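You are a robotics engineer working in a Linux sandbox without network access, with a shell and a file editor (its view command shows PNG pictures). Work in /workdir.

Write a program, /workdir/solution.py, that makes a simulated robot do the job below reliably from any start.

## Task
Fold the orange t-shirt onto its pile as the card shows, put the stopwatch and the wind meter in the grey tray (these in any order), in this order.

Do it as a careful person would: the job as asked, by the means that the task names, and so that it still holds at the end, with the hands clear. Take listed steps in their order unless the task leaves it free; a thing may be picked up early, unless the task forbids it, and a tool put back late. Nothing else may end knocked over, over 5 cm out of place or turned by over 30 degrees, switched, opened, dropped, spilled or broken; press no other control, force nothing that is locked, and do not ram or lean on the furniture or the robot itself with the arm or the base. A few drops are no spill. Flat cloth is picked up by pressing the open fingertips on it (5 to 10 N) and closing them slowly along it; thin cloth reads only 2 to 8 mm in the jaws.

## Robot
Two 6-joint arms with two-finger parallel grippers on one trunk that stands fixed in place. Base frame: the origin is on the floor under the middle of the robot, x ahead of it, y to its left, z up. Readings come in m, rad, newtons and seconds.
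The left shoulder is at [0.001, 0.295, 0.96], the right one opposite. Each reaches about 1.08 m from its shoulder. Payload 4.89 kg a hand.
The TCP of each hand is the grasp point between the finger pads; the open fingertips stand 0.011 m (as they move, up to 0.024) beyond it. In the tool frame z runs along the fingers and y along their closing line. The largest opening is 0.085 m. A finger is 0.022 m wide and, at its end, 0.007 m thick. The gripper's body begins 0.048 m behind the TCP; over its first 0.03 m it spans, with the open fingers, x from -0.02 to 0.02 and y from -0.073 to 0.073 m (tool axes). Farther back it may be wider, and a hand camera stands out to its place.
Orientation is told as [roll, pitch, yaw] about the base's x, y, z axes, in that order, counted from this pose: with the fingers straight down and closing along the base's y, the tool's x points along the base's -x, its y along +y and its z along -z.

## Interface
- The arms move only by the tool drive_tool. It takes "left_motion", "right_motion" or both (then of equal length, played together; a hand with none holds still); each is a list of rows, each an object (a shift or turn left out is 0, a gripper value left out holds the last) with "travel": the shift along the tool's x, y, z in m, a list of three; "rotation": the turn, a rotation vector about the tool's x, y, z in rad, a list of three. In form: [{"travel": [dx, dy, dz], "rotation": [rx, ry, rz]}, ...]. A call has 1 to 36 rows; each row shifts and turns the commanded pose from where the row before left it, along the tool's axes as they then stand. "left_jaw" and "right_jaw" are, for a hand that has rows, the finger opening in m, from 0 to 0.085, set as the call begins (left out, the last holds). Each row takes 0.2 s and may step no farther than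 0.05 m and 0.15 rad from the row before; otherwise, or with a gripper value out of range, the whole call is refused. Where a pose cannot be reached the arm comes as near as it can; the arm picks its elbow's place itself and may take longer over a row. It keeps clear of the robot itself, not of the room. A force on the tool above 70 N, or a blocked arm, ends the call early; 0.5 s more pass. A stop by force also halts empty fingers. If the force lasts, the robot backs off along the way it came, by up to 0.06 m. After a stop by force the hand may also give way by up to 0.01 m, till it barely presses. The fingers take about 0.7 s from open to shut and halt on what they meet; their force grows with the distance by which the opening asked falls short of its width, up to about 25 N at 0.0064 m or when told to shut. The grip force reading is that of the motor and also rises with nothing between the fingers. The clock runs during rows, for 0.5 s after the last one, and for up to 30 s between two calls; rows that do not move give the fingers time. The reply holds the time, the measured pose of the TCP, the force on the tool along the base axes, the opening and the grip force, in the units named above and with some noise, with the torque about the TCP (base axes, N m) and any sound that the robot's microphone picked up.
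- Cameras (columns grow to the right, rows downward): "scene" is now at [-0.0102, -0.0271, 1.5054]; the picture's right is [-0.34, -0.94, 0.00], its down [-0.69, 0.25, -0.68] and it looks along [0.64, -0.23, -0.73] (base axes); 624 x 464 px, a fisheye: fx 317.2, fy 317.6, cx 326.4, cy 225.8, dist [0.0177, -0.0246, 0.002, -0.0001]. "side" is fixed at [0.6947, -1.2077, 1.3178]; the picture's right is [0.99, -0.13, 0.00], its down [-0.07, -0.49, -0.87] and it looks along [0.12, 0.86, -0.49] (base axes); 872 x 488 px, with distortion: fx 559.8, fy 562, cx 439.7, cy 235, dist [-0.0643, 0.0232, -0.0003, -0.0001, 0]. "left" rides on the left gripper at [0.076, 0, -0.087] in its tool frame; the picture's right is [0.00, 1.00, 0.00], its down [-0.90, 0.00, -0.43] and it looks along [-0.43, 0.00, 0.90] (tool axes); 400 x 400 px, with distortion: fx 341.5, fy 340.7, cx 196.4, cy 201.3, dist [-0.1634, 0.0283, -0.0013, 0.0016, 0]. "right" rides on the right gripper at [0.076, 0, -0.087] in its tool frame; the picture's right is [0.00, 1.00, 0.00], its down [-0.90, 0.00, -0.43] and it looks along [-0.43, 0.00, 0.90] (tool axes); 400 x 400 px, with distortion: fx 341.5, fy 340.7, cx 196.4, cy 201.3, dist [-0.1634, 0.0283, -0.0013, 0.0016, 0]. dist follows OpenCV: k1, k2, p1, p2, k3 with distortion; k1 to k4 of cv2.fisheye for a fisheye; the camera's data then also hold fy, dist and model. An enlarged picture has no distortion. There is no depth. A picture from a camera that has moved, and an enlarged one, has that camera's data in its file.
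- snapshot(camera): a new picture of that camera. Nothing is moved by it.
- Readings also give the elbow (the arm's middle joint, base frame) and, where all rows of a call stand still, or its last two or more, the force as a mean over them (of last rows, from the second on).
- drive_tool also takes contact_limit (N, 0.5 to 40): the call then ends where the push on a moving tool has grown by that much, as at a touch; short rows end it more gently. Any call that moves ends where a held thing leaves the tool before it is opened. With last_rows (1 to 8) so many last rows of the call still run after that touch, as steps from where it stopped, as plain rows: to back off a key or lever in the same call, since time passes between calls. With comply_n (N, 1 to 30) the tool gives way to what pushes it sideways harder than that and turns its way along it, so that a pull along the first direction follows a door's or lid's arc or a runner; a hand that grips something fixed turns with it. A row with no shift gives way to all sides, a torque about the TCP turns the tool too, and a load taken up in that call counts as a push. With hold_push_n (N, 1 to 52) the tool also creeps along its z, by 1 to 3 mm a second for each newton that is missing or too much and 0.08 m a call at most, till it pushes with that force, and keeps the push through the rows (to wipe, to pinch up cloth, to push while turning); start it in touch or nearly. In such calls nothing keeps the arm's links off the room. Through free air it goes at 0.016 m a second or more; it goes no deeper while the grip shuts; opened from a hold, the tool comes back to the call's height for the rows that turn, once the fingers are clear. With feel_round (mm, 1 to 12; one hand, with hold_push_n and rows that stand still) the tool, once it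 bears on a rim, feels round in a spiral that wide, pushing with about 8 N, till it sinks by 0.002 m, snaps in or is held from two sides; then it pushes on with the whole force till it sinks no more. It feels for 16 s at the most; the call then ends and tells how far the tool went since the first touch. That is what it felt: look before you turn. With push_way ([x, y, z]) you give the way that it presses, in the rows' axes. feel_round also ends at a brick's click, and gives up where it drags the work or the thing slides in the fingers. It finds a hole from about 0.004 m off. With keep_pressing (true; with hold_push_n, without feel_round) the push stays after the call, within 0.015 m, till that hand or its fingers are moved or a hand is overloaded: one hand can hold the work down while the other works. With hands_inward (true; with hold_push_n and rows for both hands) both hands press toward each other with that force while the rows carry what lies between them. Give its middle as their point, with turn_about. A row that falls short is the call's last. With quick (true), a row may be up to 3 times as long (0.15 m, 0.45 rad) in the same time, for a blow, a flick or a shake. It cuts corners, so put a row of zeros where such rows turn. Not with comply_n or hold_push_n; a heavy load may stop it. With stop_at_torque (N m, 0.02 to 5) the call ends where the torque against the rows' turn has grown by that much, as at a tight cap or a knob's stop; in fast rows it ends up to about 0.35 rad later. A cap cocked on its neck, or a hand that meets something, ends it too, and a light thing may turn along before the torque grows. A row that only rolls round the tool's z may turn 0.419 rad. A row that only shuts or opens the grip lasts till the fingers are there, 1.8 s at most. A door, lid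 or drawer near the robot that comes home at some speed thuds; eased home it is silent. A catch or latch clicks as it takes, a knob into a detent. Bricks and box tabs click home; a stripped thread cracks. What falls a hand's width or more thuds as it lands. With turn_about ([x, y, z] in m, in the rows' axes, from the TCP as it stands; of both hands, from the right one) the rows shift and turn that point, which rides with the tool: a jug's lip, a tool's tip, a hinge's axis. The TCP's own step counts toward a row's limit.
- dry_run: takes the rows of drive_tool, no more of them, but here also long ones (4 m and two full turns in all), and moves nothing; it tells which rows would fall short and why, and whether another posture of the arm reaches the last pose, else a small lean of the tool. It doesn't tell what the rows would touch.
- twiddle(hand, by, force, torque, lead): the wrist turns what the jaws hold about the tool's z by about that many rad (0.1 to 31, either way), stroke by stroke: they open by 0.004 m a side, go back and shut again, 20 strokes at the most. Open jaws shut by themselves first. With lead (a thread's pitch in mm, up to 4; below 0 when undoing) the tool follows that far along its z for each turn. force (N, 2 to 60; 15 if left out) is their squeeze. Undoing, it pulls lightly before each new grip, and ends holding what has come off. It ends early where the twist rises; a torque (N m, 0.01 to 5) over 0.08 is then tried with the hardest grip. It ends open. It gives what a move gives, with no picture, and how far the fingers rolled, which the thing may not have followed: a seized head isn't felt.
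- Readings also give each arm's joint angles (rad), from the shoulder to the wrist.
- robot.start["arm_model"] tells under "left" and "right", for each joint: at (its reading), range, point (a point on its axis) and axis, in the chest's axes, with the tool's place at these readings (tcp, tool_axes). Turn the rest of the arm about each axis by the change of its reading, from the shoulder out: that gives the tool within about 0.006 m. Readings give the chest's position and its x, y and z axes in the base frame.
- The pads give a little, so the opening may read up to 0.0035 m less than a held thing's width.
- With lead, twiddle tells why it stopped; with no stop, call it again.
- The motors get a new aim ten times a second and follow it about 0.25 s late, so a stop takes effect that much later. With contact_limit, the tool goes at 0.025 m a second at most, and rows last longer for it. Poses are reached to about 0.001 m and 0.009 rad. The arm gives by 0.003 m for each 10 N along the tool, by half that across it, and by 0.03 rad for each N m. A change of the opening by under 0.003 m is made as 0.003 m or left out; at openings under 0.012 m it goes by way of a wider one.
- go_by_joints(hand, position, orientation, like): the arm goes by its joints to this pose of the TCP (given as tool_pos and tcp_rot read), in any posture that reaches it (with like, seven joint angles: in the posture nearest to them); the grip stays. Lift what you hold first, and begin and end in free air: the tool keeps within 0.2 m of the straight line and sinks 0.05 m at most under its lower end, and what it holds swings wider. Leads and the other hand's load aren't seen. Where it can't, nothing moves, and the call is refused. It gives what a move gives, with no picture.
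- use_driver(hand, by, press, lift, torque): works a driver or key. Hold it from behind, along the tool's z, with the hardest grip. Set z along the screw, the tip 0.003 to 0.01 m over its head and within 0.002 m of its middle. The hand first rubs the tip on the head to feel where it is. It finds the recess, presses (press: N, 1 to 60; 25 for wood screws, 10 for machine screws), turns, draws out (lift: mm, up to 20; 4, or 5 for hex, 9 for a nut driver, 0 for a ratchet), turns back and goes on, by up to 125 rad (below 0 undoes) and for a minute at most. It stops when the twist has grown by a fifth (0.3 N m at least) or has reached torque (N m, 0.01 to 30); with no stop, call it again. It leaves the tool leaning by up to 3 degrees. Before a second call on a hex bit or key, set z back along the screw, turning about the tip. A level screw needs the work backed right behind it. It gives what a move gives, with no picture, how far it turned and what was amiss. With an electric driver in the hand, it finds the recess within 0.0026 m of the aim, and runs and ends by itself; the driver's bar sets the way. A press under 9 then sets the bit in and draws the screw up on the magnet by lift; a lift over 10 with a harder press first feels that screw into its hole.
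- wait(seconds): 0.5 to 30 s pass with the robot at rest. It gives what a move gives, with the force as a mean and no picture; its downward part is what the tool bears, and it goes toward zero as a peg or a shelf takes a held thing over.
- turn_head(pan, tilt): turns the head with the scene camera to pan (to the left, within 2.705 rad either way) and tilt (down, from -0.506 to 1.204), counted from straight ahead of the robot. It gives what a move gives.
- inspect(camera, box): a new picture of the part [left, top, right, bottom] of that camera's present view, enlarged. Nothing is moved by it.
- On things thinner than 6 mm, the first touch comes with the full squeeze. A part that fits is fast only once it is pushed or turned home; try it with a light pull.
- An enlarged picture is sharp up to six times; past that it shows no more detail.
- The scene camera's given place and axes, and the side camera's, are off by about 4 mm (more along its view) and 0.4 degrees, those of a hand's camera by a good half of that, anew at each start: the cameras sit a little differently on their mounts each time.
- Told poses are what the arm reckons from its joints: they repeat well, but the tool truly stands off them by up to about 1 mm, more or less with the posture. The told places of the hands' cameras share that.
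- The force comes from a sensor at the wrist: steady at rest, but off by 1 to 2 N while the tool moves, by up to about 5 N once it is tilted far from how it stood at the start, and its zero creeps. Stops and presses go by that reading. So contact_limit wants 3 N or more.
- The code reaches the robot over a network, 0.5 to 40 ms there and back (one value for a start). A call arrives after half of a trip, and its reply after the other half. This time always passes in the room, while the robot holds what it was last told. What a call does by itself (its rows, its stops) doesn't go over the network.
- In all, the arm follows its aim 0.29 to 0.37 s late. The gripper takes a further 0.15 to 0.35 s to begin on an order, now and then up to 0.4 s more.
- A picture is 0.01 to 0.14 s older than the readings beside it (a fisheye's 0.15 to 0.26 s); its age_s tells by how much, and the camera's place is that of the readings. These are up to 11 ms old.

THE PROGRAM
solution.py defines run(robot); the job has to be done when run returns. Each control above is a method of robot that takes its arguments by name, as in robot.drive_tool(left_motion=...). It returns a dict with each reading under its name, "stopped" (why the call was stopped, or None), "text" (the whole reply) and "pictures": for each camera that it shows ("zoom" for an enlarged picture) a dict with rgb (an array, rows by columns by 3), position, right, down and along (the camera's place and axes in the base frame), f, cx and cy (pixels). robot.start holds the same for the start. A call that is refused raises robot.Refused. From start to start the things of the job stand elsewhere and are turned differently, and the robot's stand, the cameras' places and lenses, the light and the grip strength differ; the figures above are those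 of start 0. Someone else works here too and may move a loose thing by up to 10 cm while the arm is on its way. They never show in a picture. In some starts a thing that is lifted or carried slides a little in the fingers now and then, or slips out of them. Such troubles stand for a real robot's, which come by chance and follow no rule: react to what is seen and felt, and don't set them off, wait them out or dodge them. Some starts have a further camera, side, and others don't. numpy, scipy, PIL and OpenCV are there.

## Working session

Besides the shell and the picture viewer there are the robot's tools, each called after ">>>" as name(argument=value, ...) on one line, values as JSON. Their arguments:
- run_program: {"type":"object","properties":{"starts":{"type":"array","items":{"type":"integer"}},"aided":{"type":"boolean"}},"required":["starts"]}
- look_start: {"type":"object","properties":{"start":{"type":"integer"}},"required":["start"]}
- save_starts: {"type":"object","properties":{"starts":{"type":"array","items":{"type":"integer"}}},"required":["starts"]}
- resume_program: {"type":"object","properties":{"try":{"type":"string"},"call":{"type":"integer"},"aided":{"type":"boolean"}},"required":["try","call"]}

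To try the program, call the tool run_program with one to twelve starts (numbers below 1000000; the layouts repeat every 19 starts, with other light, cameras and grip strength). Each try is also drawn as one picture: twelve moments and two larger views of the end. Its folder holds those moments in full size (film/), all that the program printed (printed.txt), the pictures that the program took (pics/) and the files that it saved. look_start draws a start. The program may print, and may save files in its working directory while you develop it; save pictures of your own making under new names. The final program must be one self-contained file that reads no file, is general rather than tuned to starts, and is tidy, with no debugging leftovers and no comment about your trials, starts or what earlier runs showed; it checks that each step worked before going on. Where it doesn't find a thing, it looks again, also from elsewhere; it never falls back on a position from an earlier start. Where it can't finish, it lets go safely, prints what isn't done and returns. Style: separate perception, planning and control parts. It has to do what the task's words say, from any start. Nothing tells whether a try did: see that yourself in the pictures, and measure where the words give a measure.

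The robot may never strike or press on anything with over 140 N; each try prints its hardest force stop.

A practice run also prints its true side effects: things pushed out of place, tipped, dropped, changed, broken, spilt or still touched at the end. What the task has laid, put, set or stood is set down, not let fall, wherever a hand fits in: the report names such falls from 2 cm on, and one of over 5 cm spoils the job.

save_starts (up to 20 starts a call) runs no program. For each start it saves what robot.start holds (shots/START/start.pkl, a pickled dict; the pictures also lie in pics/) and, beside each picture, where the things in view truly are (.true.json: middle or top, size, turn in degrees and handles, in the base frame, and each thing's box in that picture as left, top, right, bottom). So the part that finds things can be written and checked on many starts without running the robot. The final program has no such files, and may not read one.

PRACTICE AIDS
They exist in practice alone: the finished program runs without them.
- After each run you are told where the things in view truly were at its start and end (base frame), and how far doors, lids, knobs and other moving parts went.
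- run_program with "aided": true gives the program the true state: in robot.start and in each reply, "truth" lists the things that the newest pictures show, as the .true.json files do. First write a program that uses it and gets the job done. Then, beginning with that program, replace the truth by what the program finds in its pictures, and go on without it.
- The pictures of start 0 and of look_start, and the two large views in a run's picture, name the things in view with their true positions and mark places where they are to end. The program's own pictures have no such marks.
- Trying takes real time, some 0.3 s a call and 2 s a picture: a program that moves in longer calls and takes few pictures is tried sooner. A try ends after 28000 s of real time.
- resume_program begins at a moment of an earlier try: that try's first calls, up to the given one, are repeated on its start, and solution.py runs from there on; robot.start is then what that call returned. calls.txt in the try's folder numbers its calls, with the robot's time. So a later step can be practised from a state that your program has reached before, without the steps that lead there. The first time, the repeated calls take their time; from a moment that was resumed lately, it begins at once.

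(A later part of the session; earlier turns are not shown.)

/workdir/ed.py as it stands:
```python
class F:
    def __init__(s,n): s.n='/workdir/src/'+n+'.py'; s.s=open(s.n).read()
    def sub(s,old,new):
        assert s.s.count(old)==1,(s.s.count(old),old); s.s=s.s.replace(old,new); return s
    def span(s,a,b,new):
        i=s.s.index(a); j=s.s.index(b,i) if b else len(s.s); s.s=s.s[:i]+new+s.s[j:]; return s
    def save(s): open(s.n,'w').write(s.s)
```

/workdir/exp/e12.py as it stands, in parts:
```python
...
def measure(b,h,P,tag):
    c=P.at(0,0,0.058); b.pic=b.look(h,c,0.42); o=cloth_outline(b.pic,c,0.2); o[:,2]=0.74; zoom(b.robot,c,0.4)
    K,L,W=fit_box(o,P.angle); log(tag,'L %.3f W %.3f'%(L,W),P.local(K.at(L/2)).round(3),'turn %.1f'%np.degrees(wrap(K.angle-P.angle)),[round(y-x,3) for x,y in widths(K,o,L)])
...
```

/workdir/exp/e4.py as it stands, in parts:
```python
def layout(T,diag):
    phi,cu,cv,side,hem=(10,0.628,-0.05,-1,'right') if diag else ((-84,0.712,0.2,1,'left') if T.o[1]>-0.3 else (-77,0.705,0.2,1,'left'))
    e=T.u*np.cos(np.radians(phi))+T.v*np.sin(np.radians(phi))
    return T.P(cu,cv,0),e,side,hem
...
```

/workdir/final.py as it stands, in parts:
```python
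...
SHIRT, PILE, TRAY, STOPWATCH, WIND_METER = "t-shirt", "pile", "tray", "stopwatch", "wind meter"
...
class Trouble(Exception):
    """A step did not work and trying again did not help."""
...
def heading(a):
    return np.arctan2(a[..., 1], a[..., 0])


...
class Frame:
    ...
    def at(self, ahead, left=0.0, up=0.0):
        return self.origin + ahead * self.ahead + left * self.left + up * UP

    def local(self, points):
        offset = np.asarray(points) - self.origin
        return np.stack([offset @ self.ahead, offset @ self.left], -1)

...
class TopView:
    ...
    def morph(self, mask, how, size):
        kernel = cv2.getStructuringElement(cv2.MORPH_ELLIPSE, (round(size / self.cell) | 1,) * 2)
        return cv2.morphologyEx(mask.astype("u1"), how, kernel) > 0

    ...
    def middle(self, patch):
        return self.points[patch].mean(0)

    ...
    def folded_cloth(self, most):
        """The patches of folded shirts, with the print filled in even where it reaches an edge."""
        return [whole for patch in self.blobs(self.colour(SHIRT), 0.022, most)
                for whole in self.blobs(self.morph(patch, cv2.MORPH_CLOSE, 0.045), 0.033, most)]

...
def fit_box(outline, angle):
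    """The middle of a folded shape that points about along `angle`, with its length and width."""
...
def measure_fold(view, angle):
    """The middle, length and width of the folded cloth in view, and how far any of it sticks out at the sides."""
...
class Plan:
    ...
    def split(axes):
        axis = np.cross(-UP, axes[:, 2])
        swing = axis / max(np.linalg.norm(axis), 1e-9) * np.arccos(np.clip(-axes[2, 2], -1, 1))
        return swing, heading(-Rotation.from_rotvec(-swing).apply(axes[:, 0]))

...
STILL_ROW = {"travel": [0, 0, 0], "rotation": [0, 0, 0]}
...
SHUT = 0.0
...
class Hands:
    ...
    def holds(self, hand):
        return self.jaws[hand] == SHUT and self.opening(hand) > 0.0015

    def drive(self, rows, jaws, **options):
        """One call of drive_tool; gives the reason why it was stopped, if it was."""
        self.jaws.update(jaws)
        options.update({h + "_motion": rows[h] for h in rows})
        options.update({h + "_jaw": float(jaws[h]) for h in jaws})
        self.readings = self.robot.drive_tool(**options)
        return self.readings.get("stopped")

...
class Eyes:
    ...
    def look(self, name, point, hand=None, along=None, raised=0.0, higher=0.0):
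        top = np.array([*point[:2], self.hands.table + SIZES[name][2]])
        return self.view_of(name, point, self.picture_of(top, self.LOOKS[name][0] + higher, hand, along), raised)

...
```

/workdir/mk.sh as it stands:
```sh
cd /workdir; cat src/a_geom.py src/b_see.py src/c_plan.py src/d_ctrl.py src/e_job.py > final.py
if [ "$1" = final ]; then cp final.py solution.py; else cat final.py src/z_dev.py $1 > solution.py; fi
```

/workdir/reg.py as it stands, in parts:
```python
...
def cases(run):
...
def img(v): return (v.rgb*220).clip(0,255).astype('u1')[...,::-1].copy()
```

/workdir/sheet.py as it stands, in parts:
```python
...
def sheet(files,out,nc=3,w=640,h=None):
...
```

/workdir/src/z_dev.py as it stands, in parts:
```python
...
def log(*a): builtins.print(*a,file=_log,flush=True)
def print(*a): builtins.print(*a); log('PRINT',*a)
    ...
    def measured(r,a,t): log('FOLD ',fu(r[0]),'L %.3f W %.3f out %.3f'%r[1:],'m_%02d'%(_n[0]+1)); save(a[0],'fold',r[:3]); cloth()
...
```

```bash
cd /workdir && for d in runs/034_*; do echo "== $d"; grep -h -E "^(PRINT|FOLD|GONE True|Traceback|SPOT)" $d/log.txt | cut -c1-110; grep -h "^FOUND pile" $d/log.txt | sed -n '1p;$p' | cut -c1-60; grep -c "left the tool" $d/log.txt; done; ls runs/034_start105 | head -80
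```

```text
== runs/034_start100
SPOT  [0.68, 0.492, 7]
SPOT  [0.703, 0.792, 7]
FOLD  [0.847, 0.034, 1] L 0.488 W 0.194 out 0.009 m_11
FOLD  [0.789, 0.411, 2] L 0.223 W 0.196 out 0.003 m_14
FOLD  [0.782, 0.419, 1] L 0.246 W 0.204 out 0.008 m_15
FOUND pile [0.962, 0.407, 0]  m_04
FOUND pile [0.95, 0.425, 3]  m_16
1
== runs/034_start101
SPOT  [0.708, 0.486, 2]
SPOT  [0.702, 0.785, 2]
FOLD  [0.856, 0.148, 2] L 0.487 W 0.190 out 0.006 m_11
FOLD  [0.853, 0.41, 0] L 0.224 W 0.200 out 0.003 m_14
FOLD  [0.853, 0.408, 2] L 0.248 W 0.205 out 0.005 m_15
FOUND pile [0.965, 0.407, 1]  m_04
FOUND pile [0.959, 0.41, 6]  m_16
0
== runs/034_start102
SPOT  [0.735, 0.482, 69]
SPOT  [0.724, 0.792, 69]
FOLD  [0.847, 0.107, 0] L 0.483 W 0.191 out 0.007 m_11
FOLD  [0.821, 0.406, 0] L 0.235 W 0.201 out 0.003 m_14
FOLD  [0.812, 0.406, 2] L 0.250 W 0.202 out 0.005 m_15
FOUND pile [0.961, 0.41, 1]  m_04
FOUND pile [0.954, 0.413, 3]  m_16
0
== runs/034_start103
SPOT  [0.753, 0.521, -4]
SPOT  [0.684, 0.786, -4]
SPOT  [0.8, 0.932, -33]
SPOT  [0.666, 0.938, -1]
SPOT  [0.669, 0.934, -12]
FOLD  [0.799, -0.225, 64] L 0.486 W 0.194 out 0.004 m_28
FOLD  [0.696, 0.219, 86] L 0.223 W 0.199 out 0.004 m_31
FOLD  [0.686, 0.21, 88] L 0.246 W 0.209 out 0.007 m_32
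FOUND pile [0.965, 0.407, 0]  m_04
FOUND pile [0.968, 0.408, -2]  m_36
1
== runs/034_start104
SPOT  [0.74, 0.516, 0]
SPOT  [0.74, 0.791, 0]
FOLD  [0.846, 0.033, 1] L 0.487 W 0.189 out 0.003 m_11
FOLD  [0.792, 0.4, 2] L 0.226 W 0.199 out 0.003 m_14
FOLD  [0.79, 0.402, 4] L 0.253 W 0.197 out 0.011 m_15
FOUND pile [0.967, 0.412, 1]  m_04
FOUND pile [0.963, 0.417, 3]  m_16
0
== runs/034_start105
SPOT  [0.745, 0.504, 78]
SPOT  [0.729, 0.799, 78]
FOLD  [0.851, 0.107, 0] L 0.485 W 0.181 out 0.008 m_11
FOLD  [0.823, 0.409, -1] L 0.225 W 0.202 out 0.003 m_14
FOLD  [0.823, 0.414, 0] L 0.249 W 0.195 out 0.003 m_15
FOUND pile [0.966, 0.418, 1]  m_04
FOUND pile [0.962, 0.418, 3]  m_19
2
== runs/034_start106
SPOT  [0.757, 0.525, 0]
SPOT  [0.693, 0.793, 0]
SPOT  [0.821, 0.935, 89]
SPOT  [0.722, 0.942, 71]
FOLD  [0.771, -0.207, 73] L 0.493 W 0.193 out 0.006 m_21
FOLD  [0.704, 0.229, 84] L 0.226 W 0.201 out 0.005 m_24
FOLD  [0.707, 0.223, 81] L 0.248 W 0.216 out 0.005 m_25
FOUND pile [0.97, 0.406, -1]  m_04
FOUND pile [0.974, 0.406, 2]  m_29
0
== runs/034_start107
SPOT  [0.698, 0.48, 3]
SPOT  [0.697, 0.8, 3]
FOLD  [0.852, 0.072, 0] L 0.488 W 0.184 out 0.005 m_11
FOLD  [0.784, 0.407, -1] L 0.221 W 0.196 out 0.007 m_14
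FOLD  [0.782, 0.404, 2] L 0.245 W 0.193 out 0.008 m_15
FOUND pile [0.96, 0.415, 0]  m_04
FOUND pile [0.954, 0.422, 4]  m_18
2
== runs/034_start108
SPOT  [0.766, 0.552, 2]
SPOT  [0.689, 0.786, 2]
SPOT  [0.795, 0.941, 85]
SPOT  [0.834, 0.754, -19]
FOLD  [0.741, -0.199, 80] L 0.490 W 0.195 out 0.003 m_21
FOLD  [0.695, 0.252, 87] L 0.224 W 0.201 out 0.005 m_24
FOLD  [0.699, 0.247, 91] L 0.252 W 0.210 out 0.014 m_25
FOUND pile [0.97, 0.407, 0]  m_04
FOUND pile [0.973, 0.416, 2]  m_29
0
== runs/034_start109
SPOT  [0.676, 0.492, 11]
SPOT  [0.706, 0.787, 11]
FOLD  [0.847, 0.031, 0] L 0.486 W 0.192 out 0.004 m_11
FOLD  [0.792, 0.41, 1] L 0.221 W 0.196 out 0.004 m_14
FOLD  [0.791, 0.417, 4] L 0.249 W 0.205 out 0.008 m_15
FOUND pile [0.965, 0.408, 1]  m_04
FOUND pile [0.959, 0.423, 5]  m_16
0
== runs/034_start110
SPOT  [0.734, 0.517, 85]
SPOT  [0.734, 0.797, 85]
FOLD  [0.849, 0.036, 1] L 0.484 W 0.186 out 0.007 m_11
FOLD  [0.8, 0.405, -2] L 0.204 W 0.191 out 0.008 m_14
FOLD  [0.792, 0.408, 1] L 0.243 W 0.193 out 0.004 m_15
FOUND pile [0.959, 0.412, 0]  m_04
FOUND pile [0.961, 0.419, 6]  m_17
0
== runs/034_start111
SPOT  [0.739, 0.481, 87]
SPOT  [0.739, 0.791, 87]
FOLD  [0.85, 0.031, 0] L 0.488 W 0.192 out 0.008 m_11
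FOLD  [0.797, 0.404, 0] L 0.224 W 0.197 out 0.004 m_14
FOLD  [0.796, 0.407, 1] L 0.240 W 0.200 out 0.006 m_15
FOUND pile [0.969, 0.409, 1]  m_04
FOUND pile [0.966, 0.415, 1]  m_16
0
calls.txt
film
film.png
log.txt
m_01_t-shirt.png
m_02_stopwatch.png
m_03_windmeter.png
m_04_pile.png
m_05_tray.png
m_06_map.png
m_07_map.png
m_08_tray.png
m_09_tray.png
m_10_t-shirt.png
m_11_fold.png
m_12_pile.png
m_13_pile.png
m_14_fold.png
m_15_fold.png
m_16_pile.png
m_17_pile.png
m_18_pile.png
m_19_pile.png
m_20_tray.png
m_21_tray.png
m_22_tray.png
m_23_windmeter.png
m_24_windmeter.png
m_25_gone.png
m_26_hand.png
m_27_tray.png
m_28_windmeter.png
m_29_stopwatch.png
m_30_stopwatch.png
m_31_tray.png
m_32_windmeter.png
m_33_stopwatch.png
m_34_stopwatch.png
m_35_stopwatch.png
m_36_stopwatch.png
m_37_gone.png
m_38_hand.png
m_39_tray.png
m_40_windmeter.png
m_41_stopwatch.png
pics
pics.pkl
printed.txt
solution.py
```

```bash
cd /workdir && cat sheet.py; python3 -c "
from PIL import Image
print(Image.open('runs/034_start100/film.png').size)"; ls runs/034_start100/film
```

```text
import sys,glob,cv2,numpy as np,os
def sheet(files,out,nc=3,w=640,h=None):
    ims=[]
    for f in files:
        im=cv2.imread(f); s=w/im.shape[1]
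        hh=h or int(w*0.6)
        s=min(s,hh/im.shape[0]); im=cv2.resize(im,None,fx=s,fy=s,interpolation=cv2.INTER_AREA)
        c=np.zeros((hh,w,3),np.uint8); c[:im.shape[0],:im.shape[1]]=im[:hh,:w]
        cv2.putText(c,os.path.basename(f)[:-4],(5,18),0,0.6,(0,255,0),2); ims.append(c)
    while len(ims)%nc: ims.append(ims[0]*0)
    cv2.imwrite(out,np.vstack([np.hstack(ims[i:i+nc]) for i in range(0,len(ims),nc)]))
if __name__=='__main__':
    # sheet.py RUN [pattern] [nc] [w]
    d=sorted(glob.glob('runs/*'))[-1] if len(sys.argv)<2 or sys.argv[1]=='-' else glob.glob('runs/%s*'%sys.argv[1])[0]
    pats=(sys.argv[2] if len(sys.argv)>2 else '*').split(',')
    fs=sorted(set(f for p in pats for f in glob.glob(d+'/pics/'+p+'.png') if not os.path.basename(f).startswith('000')))
    sheet(fs,'pics/sheet.png',int(sys.argv[3]) if len(sys.argv)>3 else 3,int(sys.argv[4]) if len(sys.argv)>4 else 600); print(d,len(fs))
(1280, 1000)
00_0s.png
01_11s.png
02_35s.png
03_62s.png
04_97s.png
05_126s.png
06_162s.png
07_193s.png
08_252s.png
09_300s.png
10_372s.png
11_420s.png
```

View /workdir/runs/034_start100/film.png

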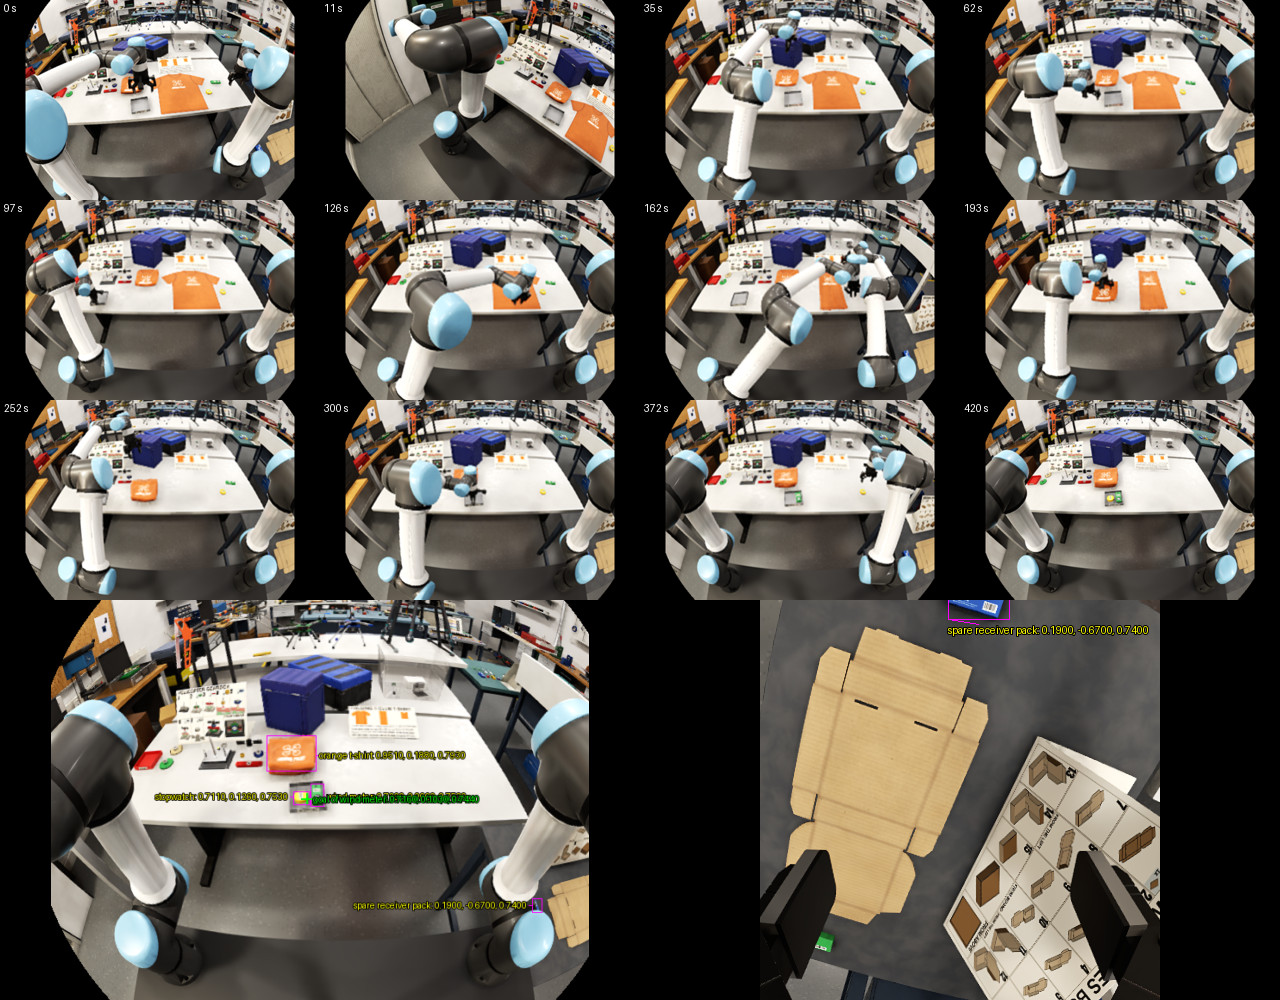

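```bash
cd /workdir && python3 - <<'EOF'
from sheet import sheet
import glob
fs=[]
import shutil,os
os.makedirs('/tmp/s',exist_ok=True)
for d in sorted(glob.glob('runs/034_*')):
    f=sorted(glob.glob(d+'/m_*_pile.png'))[-1]; g='/tmp/s/'+d[-3:]+'.png'; shutil.copy(f,g); fs.append(g)
sheet(fs,'pics/sheet.png',4,330,330)
EOF
sed -n '/^FOLD.*m_15/,$p' runs/034_start105/log.txt | cut -c1-210 | grep -v "^travel" | head -120
```

```text
FOLD  [0.823, 0.414, 0] L 0.249 W 0.195 out 0.003 m_15
PUSH  wall 0.0 off -0.003 to [0.965, 0.416, 1] slack 0.066
feel<push t=268.8 r=1744 |l [0.663, 0.12, 0.756] F[-0.6, 0.7, 0.0] op 0.0851 g 0 
push<push_pile t=272.7 r=1794 |l [0.738, 0.124, 0.757] F[-0.7, 0.6, -0.5] op 0.0851 g 0 [('stopped', "stopped in row 6 (left hand): the force on the tool changed by as much as was asked; the commanded pose now 
rise<push t=274.0 r=1803 |l [0.738, 0.123, 0.846] F[-0.7, 0.4, 0.3] op 0.0851 g 0 
FOUND pile [nan, nan, 2]  m_16
FOUND pile [nan, nan, 1]  m_17
GLIMPSE pile [0.874, 0.416] cpu 0.0
FOUND pile [0.872, 0.42, 1]  m_18
PUSH  wall 0.0 off 0.000 to [0.965, 0.416, 1] slack 0.066
feel<push t=314.9 r=1872 |l [0.712, 0.133, 0.758] F[-0.5, 0.8, -0.2] op 0.0851 g 0 
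push<push_pile t=320.3 r=1920 |l [0.829, 0.13, 0.757] F[-1.8, 0.6, 1.8] op 0.0851 g 0 
push<push_pile t=321.8 r=1924 |l [0.805, 0.128, 0.851] F[0.3, 0.7, -0.1] op 0.0851 g 0 
FOUND pile [0.962, 0.418, 3]  m_19
FOUND tray [0.732, 0.797, 78]  m_20
plan plan_carry cost 0.00 slack 0.071 {'left': 1} left cpu 0.0
take<carry t=337.9 r=1946 |l [0.667, 0.527, 0.807] F[0.1, 0.0, 0.1] op 0.0312 g 0 
feel<take t=339.8 r=1947 |l [0.667, 0.527, 0.777] F[-0.3, 0.1, 0.2] op 0.0312 g 0 
set_jaws<take t=341.5 r=1950 |l [0.667, 0.527, 0.777] F[-0.3, 0.2, 0.2] op 0.0027 g 18 
<genexpr><convey t=345.0 r=1955 |l [0.666, 0.278, 0.782] F[-0.2, 0.3, -1.7] op 0.0027 g 18 
<genexpr><convey t=347.9 r=1959 |l [0.664, 0.072, 0.782] F[0.0, -0.2, -1.4] op 0.0027 g 17 
lower<carry t=349.0 r=1961 |l [0.664, 0.072, 0.782] F[-0.2, 0.6, -1.5] op 0.0027 g 18 
feel<lower t=350.3 r=1964 |l [0.665, 0.072, 0.777] F[-0.4, -0.3, 0.2] op 0.0027 g 17 [('stopped', "stopped in row 4 (left hand): the force on the tool changed by as much as was asked; the commanded pose now lie
feel<lower t=351.4 r=1965 |l [0.665, 0.072, 0.777] F[-0.6, -0.1, 0.5] op 0.0027 g 17 [('stopped', "stopped in row 3 (left hand): the force on the tool changed by as much as was asked; the commanded pose now lie
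set_jaws<release t=352.8 r=1967 |l [0.664, 0.072, 0.777] F[-0.1, 0.1, -0.4] op 0.0300 g 0 
release<carry t=353.9 r=1968 |l [0.665, 0.072, 0.837] F[0.0, 0.8, -0.4] op 0.0300 g 0 
FOUND tray [0.733, 0.34, 78]  m_21
FOUND tray [0.732, 0.339, 78]  m_22
FOUND wind meter [0.689, -0.398, 168]  m_23
plan plan_carry cost 0.00 slack 0.070 {'right': -1} right cpu 0.0
FOUND wind meter [0.685, -0.394, 168]  m_24
take<carry t=386.2 r=2016 |r [0.687, -0.682, 0.795] F[-0.4, -0.1, 0.4] op 0.0661 g 0 
feel<take t=388.1 r=2019 |r [0.688, -0.682, 0.766] F[0.0, 0.5, 0.3] op 0.0661 g 0 
set_jaws<take t=389.8 r=2022 |r [0.688, -0.682, 0.766] F[0.0, 0.4, 0.4] op 0.0399 g 22 
<genexpr><convey t=393.5 r=2029 |r [0.706, -0.412, 0.801] F[-0.7, -0.1, 0.0] op 0.0399 g 22 
<genexpr><convey t=397.2 r=2036 |r [0.727, -0.097, 0.807] F[-0.1, -1.0, -1.0] op 0.0399 g 21 
<genexpr><convey t=399.7 r=2040 |r [0.738, 0.083, 0.807] F[-0.4, -1.0, -0.4] op 0.0399 g 22 
GONE False cells 1770 [0.23 0.42 0.54 0.87]  m_25
INHAND 0.0013  m_26
lower<carry t=401.0 r=2043 |r [0.74, 0.083, 0.807] F[-0.6, -0.5, -0.3] op 0.0399 g 21 
feel<lower t=403.7 r=2048 |r [0.739, 0.083, 0.77] F[-0.6, -0.6, 0.9] op 0.0399 g 21 [('stopped', "stopped in row 11 (right hand): the force on the tool changed by as much as was asked; the commanded pose now li
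feel<lower t=404.8 r=2050 |r [0.74, 0.083, 0.77] F[-0.5, 0.1, 1.7] op 0.0399 g 22 [('stopped', "stopped in row 3 (right hand): the force on the tool changed by as much as was asked; the commanded pose now lies 
set_jaws<release t=406.6 r=2051 |r [0.739, 0.083, 0.77] F[0.1, -0.3, 0.5] op 0.0460 g 0 
release<carry t=407.7 r=2053 |r [0.74, 0.083, 0.829] F[-0.8, -0.1, -0.6] op 0.0460 g 0 
FOUND tray [0.73, 0.345, 78]  m_27
FOUND wind meter [0.739, 0.369, 168]  m_28
FOUND stopwatch [0.797, -0.278, -19]  m_29
plan plan_carry cost 0.00 slack 0.071 {'right': 1} right cpu 0.0
FOUND stopwatch [0.792, -0.28, -9]  m_30
take<carry t=431.0 r=2086 |r [0.796, -0.562, 0.792] F[-0.3, -0.4, 0.6] op 0.0813 g 0 
feel<take t=433.2 r=2089 |r [0.796, -0.562, 0.763] F[-0.6, 0.1, -0.2] op 0.0813 g 0 
set_jaws<take t=435.6 r=2093 |r [0.796, -0.562, 0.763] F[-1.1, 0.1, 0.2] op 0.0540 g 22 
<genexpr><convey t=439.1 r=2101 |r [0.763, -0.288, 0.776] F[-0.1, -0.5, -0.4] op 0.0540 g 22 
<genexpr><convey t=440.9 r=2104 |r [0.746, -0.149, 0.804] F[0.1, -0.7, 0.2] op 0.0076 g 2 [('stopped', 'stopped in row 7 (right hand): the held thing left the tool; the commanded pose is now the measured one')]
<genexpr><convey t=443.4 r=2107 |r [0.724, 0.032, 0.806] F[-0.4, -0.8, -0.1] op 0.0000 g 18 
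set_jaws<release t=445.1 r=2109 |r [0.724, 0.032, 0.806] F[-0.3, -1.0, -0.3] op 0.0608 g 0 
release<carry t=446.3 r=2110 |r [0.724, 0.032, 0.866] F[-1.0, 0.5, -0.5] op 0.0608 g 0 
FOUND tray [0.729, 0.345, 78]  m_31
FOUND wind meter [0.738, 0.369, 168]  m_32
FOUND stopwatch None  m_33
GLIMPSE stopwatch None cpu 0.0
FOUND stopwatch None  m_34
GLIMPSE stopwatch None cpu 0.0
GLIMPSE stopwatch [0.755, 0.068] cpu 0.0
FOUND stopwatch [0.756, 0.075, -79]  m_35
plan plan_carry cost 0.00 slack 0.071 {'right': 1} right cpu 0.0
FOUND stopwatch [0.755, 0.075, -62]  m_36
take<carry t=504.5 r=2190 |r [0.756, -0.209, 0.793] F[-0.5, -0.1, 0.1] op 0.0809 g 0 
feel<take t=506.6 r=2192 |r [0.756, -0.21, 0.763] F[-0.1, -0.1, 0.8] op 0.0809 g 0 
set_jaws<take t=509.0 r=2196 |r [0.756, -0.21, 0.763] F[-0.1, -0.3, 1.0] op 0.0532 g 22 
<genexpr><convey t=512.5 r=2200 |r [0.723, 0.032, 0.806] F[0.2, -0.4, -0.6] op 0.0528 g 21 
GONE False cells 1901 [0.14 0.26 0.34 0.78]  m_37
INHAND -0.0006  m_38
lower<carry t=513.8 r=2203 |r [0.723, 0.032, 0.806] F[-0.1, -0.5, -0.6] op 0.0528 g 21 
feel<lower t=516.2 r=2207 |r [0.723, 0.032, 0.772] F[-0.6, 0.1, 1.2] op 0.0528 g 21 [('stopped', "stopped in row 10 (right hand): the force on the tool changed by as much as was asked; the commanded pose now li
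feel<lower t=517.3 r=2208 |r [0.723, 0.032, 0.772] F[-0.5, -0.2, 1.7] op 0.0528 g 22 [('stopped', "stopped in row 3 (right hand): the force on the tool changed by as much as was asked; the commanded pose now li
set_jaws<release t=518.6 r=2210 |r [0.723, 0.032, 0.772] F[-0.2, -0.6, 0.3] op 0.0612 g 0 
release<carry t=519.8 r=2211 |r [0.723, 0.032, 0.832] F[-0.3, 0.3, -0.8] op 0.0612 g 0 
FOUND tray [0.729, 0.345, 78]  m_39
FOUND wind meter [0.738, 0.369, 168]  m_40
FOUND stopwatch [0.719, 0.315, -93]  m_41
END
```

View /workdir/pics/sheet.png

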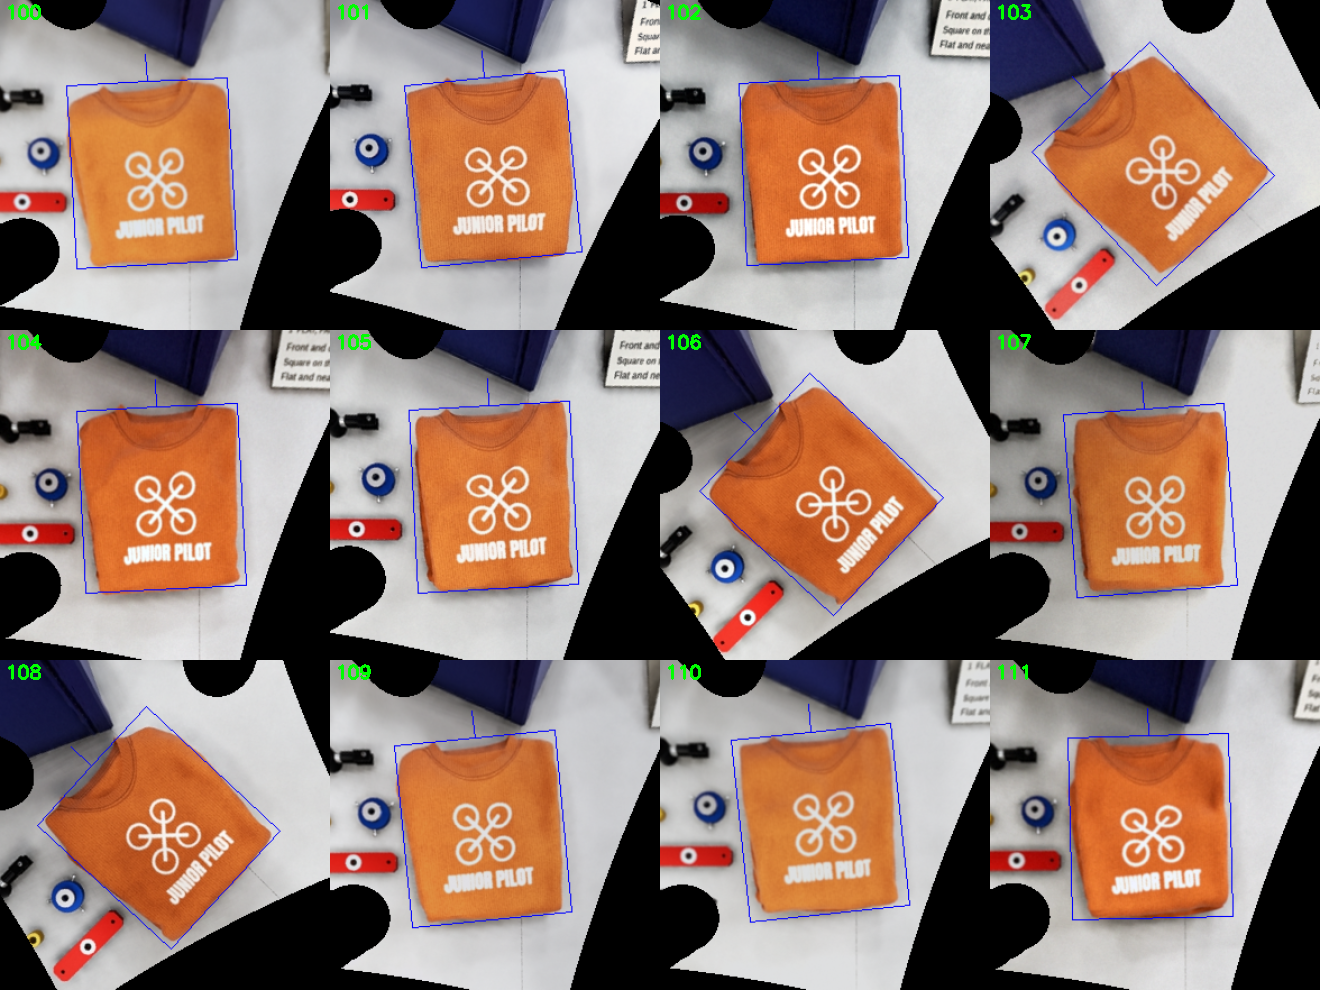

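```bash
cd /workdir && grep -h "left the tool" runs/02[1-9]_*/log.txt runs/03*/log.txt | sed -E 's/ t=[0-9.]+ r=[0-9]+//; s/\[[-0-9., ]+\] F\[[-0-9., ]+\]//g; s/; the comm.*//' | cut -c1-150 | sort | uniq -c | sort -k2 | head -70; python3 - <<'EOF'
from sheet import sheet
sheet(['runs/034_start105/m_%s_pile.png'%k for k in('16','17','18')],'pics/sheet.png',3,400,400)
EOF
```

```text
      1 <genexpr><convey |l  op 0.0149 g 2 [('stopped', 'stopped in row 14 (left hand): the held thing left the tool
      1 <genexpr><convey |r  op 0.0000 g 31 [('stopped', 'stopped in row 5 (right hand): the held thing left the tool
      1 <genexpr><convey |r  op 0.0000 g 7 [('stopped', 'stopped in row 8 (right hand): the held thing left the tool
      1 <genexpr><convey |r  op 0.0076 g 2 [('stopped', 'stopped in row 7 (right hand): the held thing left the tool
      1 carry<bring |r  op 0.0000 g 22 [('stopped', 'stopped in row 20 (right hand): the held thing left the tool
      1 carry<bring |r  op 0.0000 g 23 [('stopped', 'stopped in row 17 (right hand): the held thing left the tool
      1 carry<bring |r  op 0.0000 g 25 [('stopped', 'stopped in row 8 (right hand): the held thing left the tool
      1 carry<bring |r  op 0.0000 g 8 [('stopped', 'stopped in row 31 (right hand): the held thing left the tool
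      1 carry<bring |r  op 0.0056 g 2 [('stopped', 'stopped in row 29 (right hand): the held thing left the tool
      1 carry<bring |r  op 0.0115 g 2 [('stopped', 'stopped in row 22 (right hand): the held thing left the tool
      1 carry<move |l  op 0.0000 g 1 [('stopped', 'stopped in row 9 (left hand): the held thing left the tool
      1 carry<move |l  op 0.0290 g 0 [('stopped', 'stopped in row 20 (left hand): the held thing left the tool
      1 carry<stow |r  op 0.0000 g 15 [('stopped', 'stopped in row 9 (right hand): the held thing left the tool
      1 carry<stow |r  op 0.0000 g 18 [('stopped', 'stopped in row 12 (right hand): the held thing left the tool
      1 do<run |l  op 0.0504 g 0 [('stopped', 'stopped in row 4 (left hand): the held thing left the tool
      2 do<run |l  op 0.0604 g 0 [('stopped', 'stopped in row 4 (left hand): the held thing left the tool
      1 pat<fold_onto_pile |l  op 0.0591 g 0 [('stopped', 'stopped in row 3 (left hand): the held thing left the tool
      1 pat<fold_onto_pile |l  op 0.0600 g 0 [('stopped', 'stopped in row 3 (left hand): the held thing left the tool
      2 slide2<do |l  op 0.0795 g 1 [('stopped', 'stopped in row 9 (left hand): the held thing left the tool
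      1 slide2<do |l  op 0.0796 g 1 [('stopped', 'stopped in row 9 (left hand): the held thing left the tool
      3 slide2<do |l  op 0.0853 g 0 [('stopped', 'stopped in row 2 (left hand): the held thing left the tool
      1 slide<fetch_pile |l  op 0.0792 g 4 [('stopped', 'stopped in row 4 (left hand): the held thing left the tool
      1 slide<fetch_pile |l  op 0.0800 g 0 [('stopped', 'stopped in row 3 (left hand): the held thing left the tool
      2 slide<fetch_pile |l  op 0.0851 g 0 [('stopped', 'stopped in row 2 (left hand): the held thing left the tool
```

View /workdir/pics/sheet.png

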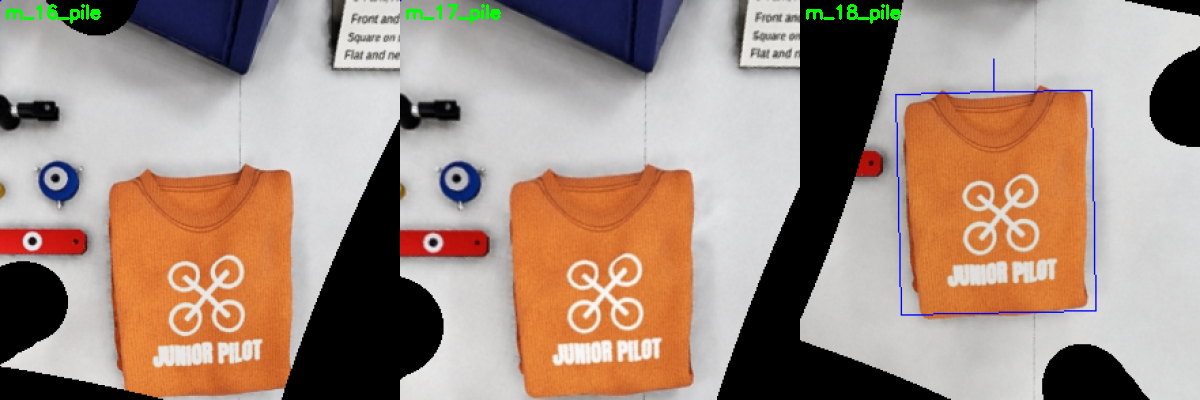

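```bash
cd /workdir && python3 - <<'EOF'
import glob,re,collections
G=collections.defaultdict(list)
for f in glob.glob('runs/02[7-8]_*/log.txt')+glob.glob('runs/034*/log.txt'):
    for l in open(f):
        if 'left the tool' in l: continue
        k=l.split(' ')[0]
        if k.startswith(('lay_cloth','<genexpr>','set_jaws<take','feel<lower','lower','set_jaws<pinch')):
            for op,g in re.findall(r'op ([0-9.]+) g (\d+)',l):
                G[k].append((int(g),float(op)))
for k,v in G.items():
    v=[x for x in v if 0.0015<x[1] and x[0]>0]
    print(k,len(v),sorted(v)[:8])
EOF
```

```text
set_jaws<take 146 [(17, 0.0027), (17, 0.0027), (18, 0.0027), (18, 0.0027), (18, 0.0029), (18, 0.0029), (18, 0.0029), (18, 0.0029)]
lower<carry 136 [(16, 0.0027), (17, 0.0027), (17, 0.0029), (18, 0.0027), (18, 0.0027), (18, 0.0029), (18, 0.0029), (18, 0.0029)]
feel<lower 272 [(16, 0.0027), (17, 0.0027), (17, 0.0027), (17, 0.0027), (17, 0.0027), (17, 0.0027), (17, 0.0027), (17, 0.0027)]
set_jaws<pinch 118 [(1, 0.0358), (3, 0.0053), (3, 0.0064), (3, 0.0065), (4, 0.0044), (4, 0.0048), (4, 0.0048), (4, 0.0053)]
lay_cloth<fold_sides 174 [(2, 0.004), (2, 0.004), (2, 0.004), (2, 0.0047), (2, 0.0047), (2, 0.0047), (3, 0.004), (3, 0.004)]
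lay_cloth<fold_onto_pile 174 [(5, 0.0067), (5, 0.0071), (5, 0.008), (5, 0.008), (5, 0.008), (6, 0.0071), (11, 0.0064), (12, 0.006)]
<genexpr><convey 134 [(16, 0.0027), (17, 0.0027), (17, 0.0027), (17, 0.0027), (17, 0.0027), (17, 0.0027), (18, 0.0027), (18, 0.0027)]
```

```bash
cd /workdir && cat > /tmp/e3.py <<'EOF'
from ed import F
f=F('b_see')
f.sub('''    """The middle of a folded shape that points about along `angle`, with its length and width."""''',
'''    """The middle, length and width of a folded shape that points about along `angle`; None if an edge is not in view."""''')
f.sub('''    right, left = np.median(local[sides & (y < 0), 1]), np.median(local[sides & (y > 0), 1])
    near, far = np.median(local[ends & (x < 0), 0]), np.percentile(local[ends & (x > 0), 0], 92)
''','''    edges = local[sides & (y < 0), 1], local[sides & (y > 0), 1], local[ends & (x < 0), 0], local[ends & (x > 0), 0]
    if min(map(len, edges)) < 15:
        return None
    right, left, near, far = (np.percentile(edge, share) for edge, share in zip(edges, (50, 50, 50, 92)))
''')
f.sub('''            return fit_box(outline, heading(view.middle(patch) - view.middle(white)))[0]
''','''            box = fit_box(outline, heading(view.middle(patch) - view.middle(white)))
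            return box and box[0]
''')
f.span('''def measure_fold(''','''def place_in_hand''','''def measure_fold(view, angle):
    """The middle, length and width of the folded cloth in view, and how far any of it sticks out at the sides."""
    for patch in view.folded_cloth(0.3):
        outline = view.outline(patch)
        box = fit_box(outline, angle)
        if box:
            return *box, np.abs(box[0].local(outline)[:, 1]).max() - box[2] / 2


''')
f.save()
f=F('d_ctrl')
f.sub('''                if not alarm or any(self.jaws[h] == SHUT and not self.holds(h) for h in keys):
''','''                if not alarm or self.lost_grip(keys):
''')
f.sub('''    def follow(self, keys,''','''    def lost_grip(self, hands):
        """Whether any fingers that were told to shut are empty, once they have had time to close."""
        shut = [h for h in hands if self.jaws[h] == SHUT]
        if shut:
            self.drive({h: [STILL_ROW] for h in shut}, {})
        return not all(map(self.holds, shut))

    def follow(self, keys,''')
f.sub('''    def reach(self):
''','''    def measure(self, name, frame, hand=None, raised=0.0):
        """The measures of the folded shirt or of the pile, from higher up if a close look cuts it off."""
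        for higher in (0.0, 0.1):
            view = self.look(name, frame.origin, hand, frame.ahead if name == SHIRT else None, raised, higher)
            measures = measure_fold(view, frame.angle)
            if measures:
                return measures
        raise Trouble(f"the {name} is not where it was laid")

    def reach(self):
''')
f.save()
f=F('e_job')
f.sub('''            view = self.eyes.look(SHIRT, layout.strip.origin, along=layout.strip.ahead, raised=0.004)
            strip, length, width, excess = measure_fold(view, layout.strip.angle)
''','''            strip, length, width, excess = self.eyes.measure(SHIRT, layout.strip, raised=0.004)
''')
f.sub('''measure_fold(self.eyes.look(PILE, pile.origin, hand), pile.angle)[1]''','''self.eyes.measure(PILE, pile, hand)[1]''')
f.sub('''measure_fold(self.eyes.look(PILE, pile.origin, hand, raised=self.packet), pile.angle)''','''self.eyes.measure(PILE, pile, hand, self.packet)''')
f.save()
f=F('z_dev')
f.sub("def measured(r,a,t): log(","def measured(r,a,t):\n        if r is None: log('FOLD None'); save(a[0],'fold'); return\n        log(")
f.save()
EOF
PYTHONPATH=. python3 /tmp/e3.py && sh mk.sh && grep -n "def measure\b" -A9 final.py; for s in 110 100; do python3 -c "
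import shutil; shutil.copy('runs/034_start$s/m_14_fold.png','/tmp/s/f$s.png'); shutil.copy('runs/034_start$s/m_13_pile.png','/tmp/s/p$s.png'); shutil.copy('runs/034_start$s/m_12_pile.png','/tmp/s/o$s.png')"; done; python3 -c "
from sheet import sheet
sheet(['/tmp/s/%s%s.png'%(a,s) for s in (110,100) for a in 'opf'],'pics/sheet.png',3,400,400)"
```

```text
1323:    def measure(self, name, frame, hand=None, raised=0.0):
1324-        """The measures of the folded shirt or of the pile, from higher up if a close look cuts it off."""
1325-        for higher in (0.0, 0.1):
1326-            view = self.look(name, frame.origin, hand, frame.ahead if name == SHIRT else None, raised, higher)
1327-            measures = measure_fold(view, frame.angle)
1328-            if measures:
1329-                return measures
1330-        raise Trouble(f"the {name} is not where it was laid")
1331-
1332-    def reach(self):
```

View /workdir/pics/sheet.png

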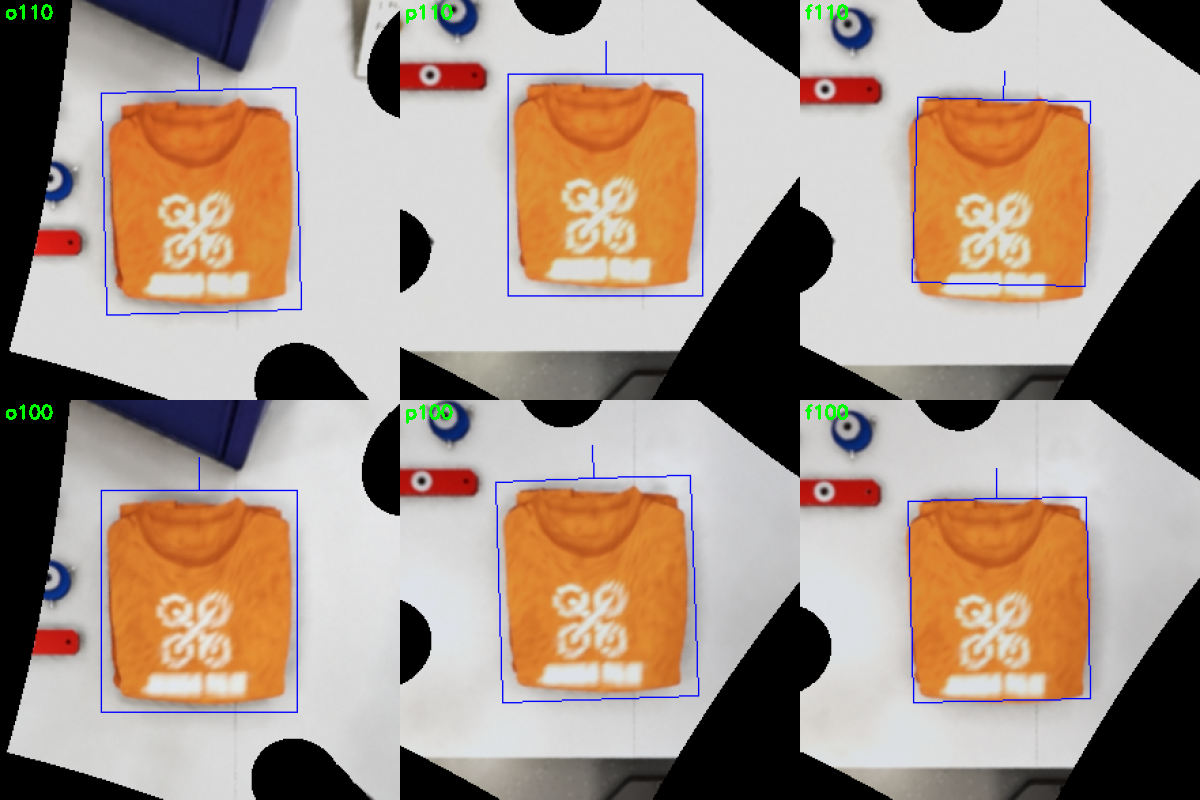

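```bash
cd /workdir && cat > /tmp/ne.py <<'EOF'
import os; os.environ['OMP_NUM_THREADS']='1'
exec(open('reg.py').read())
rows=[]
for run in sorted(glob.glob('runs/02[1-8]_*')+glob.glob('runs/034_*')):
    try: pics,cs=cases(run)
    except Exception as e: continue
    laid=False; nf=0
    for c in cs:
        l=c['line']
        if l.startswith('FOLD'):
            nf+=1
            if 'L 0.4' in l or 'L 0.5' in l: nf=0; continue
        elif not l.startswith('FOUND pile'): continue
        if nf>=2: laid=True
        v=view(c,PILE,0.017*laid)
        for patch in v.folded_cloth(0.09):
            white = v.morph(patch, cv2.MORPH_ERODE, 0.02) & (v.rgb[..., 2] > 0.45)
            o=v.outline(patch)
            if not white.any() or len(o)<50: continue
            b=fit_box(o,heading(v.middle(patch)-v.middle(white)))
            if not b: print('none',run,l[:40]); continue
            x,y=b[0].local(o).T; n=x[(np.abs(y)<0.4*b[2])&(x<0)]
            if len(n)==0: print('EMPTY',run,l,b[1:]); cv2.imwrite('/tmp/s/empty.png',img(v)); continue
            rows.append((np.percentile(n,50)-np.percentile(n,15),np.percentile(n,50)-np.percentile(n,25),b[1],laid,run[5:],l[:35]))
rows.sort()
for laid in (False,True):
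    R=[r for r in rows if r[3]==laid]
    print(len(R)); print(np.percentile([r[0] for r in R],[5,25,50,75,95]).round(4),np.percentile([r[1] for r in R],[5,25,50,75,95]).round(4),np.percentile([r[2] for r in R],[0,5,25,50,75,95,100]).round(4))
    for r in R[-6:]: print('%.4f %.4f %.3f %s %s %s'%r)
EOF
python3 /tmp/ne.py
```

```text
none runs/023_start0 FOUND pile [0.861, 0.412, -2] err [33.  
none runs/024_start7 FOUND pile [0.875, 0.407, 0] err [11.  0
none runs/027_start31 FOUND pile [0.889, 0.412, 1] err [10. -6
none runs/027_start33 FOUND pile [0.883, 0.411, -3] err [9. 3.
none runs/028_start27 FOUND pile None  m_26
none runs/028_start49 FOUND pile None  m_29
none runs/034_start101 FOUND pile [0.964, 0.407, 0]  m_12
none runs/034_start102 FOUND pile [0.962, 0.411, 0]  m_12
none runs/034_start105 FOUND pile [0.965, 0.416, 1]  m_12
none runs/034_start105 FOUND pile [0.872, 0.42, 1]  m_18
235
[0.0013 0.0016 0.0021 0.0024 0.003 ] [0.0008 0.0015 0.0015 0.0019 0.0023] [0.2145 0.2165 0.2207 0.2233 0.2252 0.2522 0.2618]
0.0030 0.0015 0.219 False 027_start34 FOUND pile [0.965, 0.409, 0] err [-
0.0030 0.0015 0.221 False 024_start0 FOUND pile [0.816, 0.404, 1] err [ 
0.0030 0.0015 0.216 False 024_start9 FOUND pile [0.958, 0.407, 0] err [-
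0.0030 0.0016 0.223 False 023_start2 FOUND pile [0.955, 0.408, 2] err [-
0.0034 0.0024 0.218 False 027_start37 FOUND pile [0.962, 0.414, -1] err [
0.0046 0.0029 0.258 False 023_start2 FOLD  [0.777, 0.404, -2] L 0.247 W 
92
[0.0006 0.001  0.0015 0.0021 0.0042] [0.0001 0.0006 0.001  0.0015 0.0031] [0.2116 0.2137 0.2404 0.2456 0.248  0.2533 0.268 ]
0.0040 0.0030 0.242 True 028_start51 FOUND pile [0.751, 0.447, 64] err [
0.0044 0.0032 0.248 True 028_start51 FOUND pile [0.88, 0.21, -6] err [ -
0.0044 0.0044 0.240 True 034_start111 FOUND pile [0.966, 0.415, 1]  m_16
0.0053 0.0046 0.248 True 034_start106 FOUND pile [0.896, 0.391, 3]  m_28
0.0059 0.0042 0.247 True 028_start32 FOLD  [0.702, 0.237, 83] L 0.247 W 
0.0076 0.0043 0.253 True 034_start104 FOUND pile [0.963, 0.417, 3]  m_16
```

```bash
cd /workdir && sed -i "s/re.match(r'\\\\w+<',l)/re.match(r'[\\\\w<>]+<',l)/" reg.py && grep -n "re.match" reg.py && python3 /tmp/ne.py
```

```text
14:        if re.match(r'[\w<>]+<',l): d+=1
none runs/023_start0 FOUND pile [0.861, 0.412, -2] err [33.  
none runs/024_start7 FOUND pile [0.875, 0.407, 0] err [11.  0
none runs/027_start31 FOUND pile [0.889, 0.412, 1] err [10. -6
none runs/027_start33 FOUND pile [0.883, 0.411, -3] err [9. 3.
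none runs/028_start27 FOUND pile None  m_26
none runs/028_start49 FOUND pile None  m_29
none runs/034_start105 FOUND pile [nan, nan, 2]  m_16
none runs/034_start105 FOUND pile [nan, nan, 1]  m_17
253
[0.0013 0.0016 0.0021 0.0024 0.003 ] [0.0009 0.0015 0.0016 0.0019 0.0022] [0.2088 0.2165 0.2209 0.2234 0.2253 0.252  0.2618]
0.0030 0.0015 0.216 False 024_start9 FOUND pile [0.958, 0.407, 0] err [-
0.0030 0.0016 0.223 False 023_start2 FOUND pile [0.955, 0.408, 2] err [-
0.0031 0.0017 0.226 False 034_start105 FOLD  [0.823, 0.409, -1] L 0.225 W 
0.0034 0.0024 0.218 False 027_start37 FOUND pile [0.962, 0.414, -1] err [
0.0046 0.0029 0.258 False 023_start2 FOLD  [0.777, 0.404, -2] L 0.247 W 
0.0128 0.0098 0.209 False 034_start110 FOLD  [0.8, 0.405, -2] L 0.204 W 0.
92
[0.0006 0.0009 0.0013 0.002  0.0044] [0.0001 0.0006 0.0008 0.0014 0.0037] [0.234  0.2379 0.2424 0.2459 0.2479 0.2533 0.268 ]
0.0044 0.0032 0.248 True 028_start51 FOUND pile [0.88, 0.21, -6] err [ -
0.0044 0.0044 0.240 True 034_start111 FOLD  [0.796, 0.407, 1] L 0.240 W 0
0.0053 0.0046 0.248 True 034_start106 FOLD  [0.707, 0.223, 81] L 0.248 W 
0.0059 0.0042 0.247 True 028_start32 FOLD  [0.702, 0.237, 83] L 0.247 W 
0.0076 0.0043 0.253 True 034_start104 FOLD  [0.79, 0.402, 4] L 0.253 W 0.
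0.0095 0.0061 0.244 True 034_start107 FOUND pile [0.883, 0.412, -2]  m_16
```

```bash
cd /workdir && cat > /tmp/e4.py <<'EOF'
from ed import F
f=F('b_see'); f.sub("(50, 50, 50, 92)","(50, 50, 15, 92)"); f.save()
f=F('c_plan'); f.sub("PILE_OUTLINE = 0.225 ","PILE_OUTLINE = 0.227 "); f.sub("pile.at(-0.113, 0,","pile.at(-0.112, 0,"); f.save()
EOF
PYTHONPATH=. python3 /tmp/e4.py && sh mk.sh && export OMP_NUM_THREADS=1 OPENBLAS_NUM_THREADS=1 && (SLIP=0.2 python3 mock4.py 8 & SLIP=0.2 python3 mock4.py 5; wait) 2>&1 | tail -20; grep -c WARN /tmp/m/{8,5}/log.txt; grep -h -A12 Traceback /tmp/m/{8,5}/log.txt | head -40
```

```text
WORLD 5 {'pile': ([0.969, 0.408, 1], [0.969, 0.407, 1]), 'tray': ([0.711, 0.335, 7], [0.711, 0.335, 7]), 'stopwatch': ([0.789, -0.248, -171], [0.714, 0.317, -84]), 'wind meter': ([0.916, -0.368, -95], [0.702, 0.363, -173])} t 411 cpu 72
WORLD 8 {'pile': ([0.969, 0.408, 1], [0.969, 0.404, 1]), 'tray': ([0.719, 0.355, -4], [0.719, 0.355, -4]), 'stopwatch': ([0.75, -0.25, -1], [0.73, 0.394, 60]), 'wind meter': ([0.705, -0.36, 146], [0.712, 0.327, 176])} t 490 cpu 79
/tmp/m/8/log.txt:0
/tmp/m/5/log.txt:0
```

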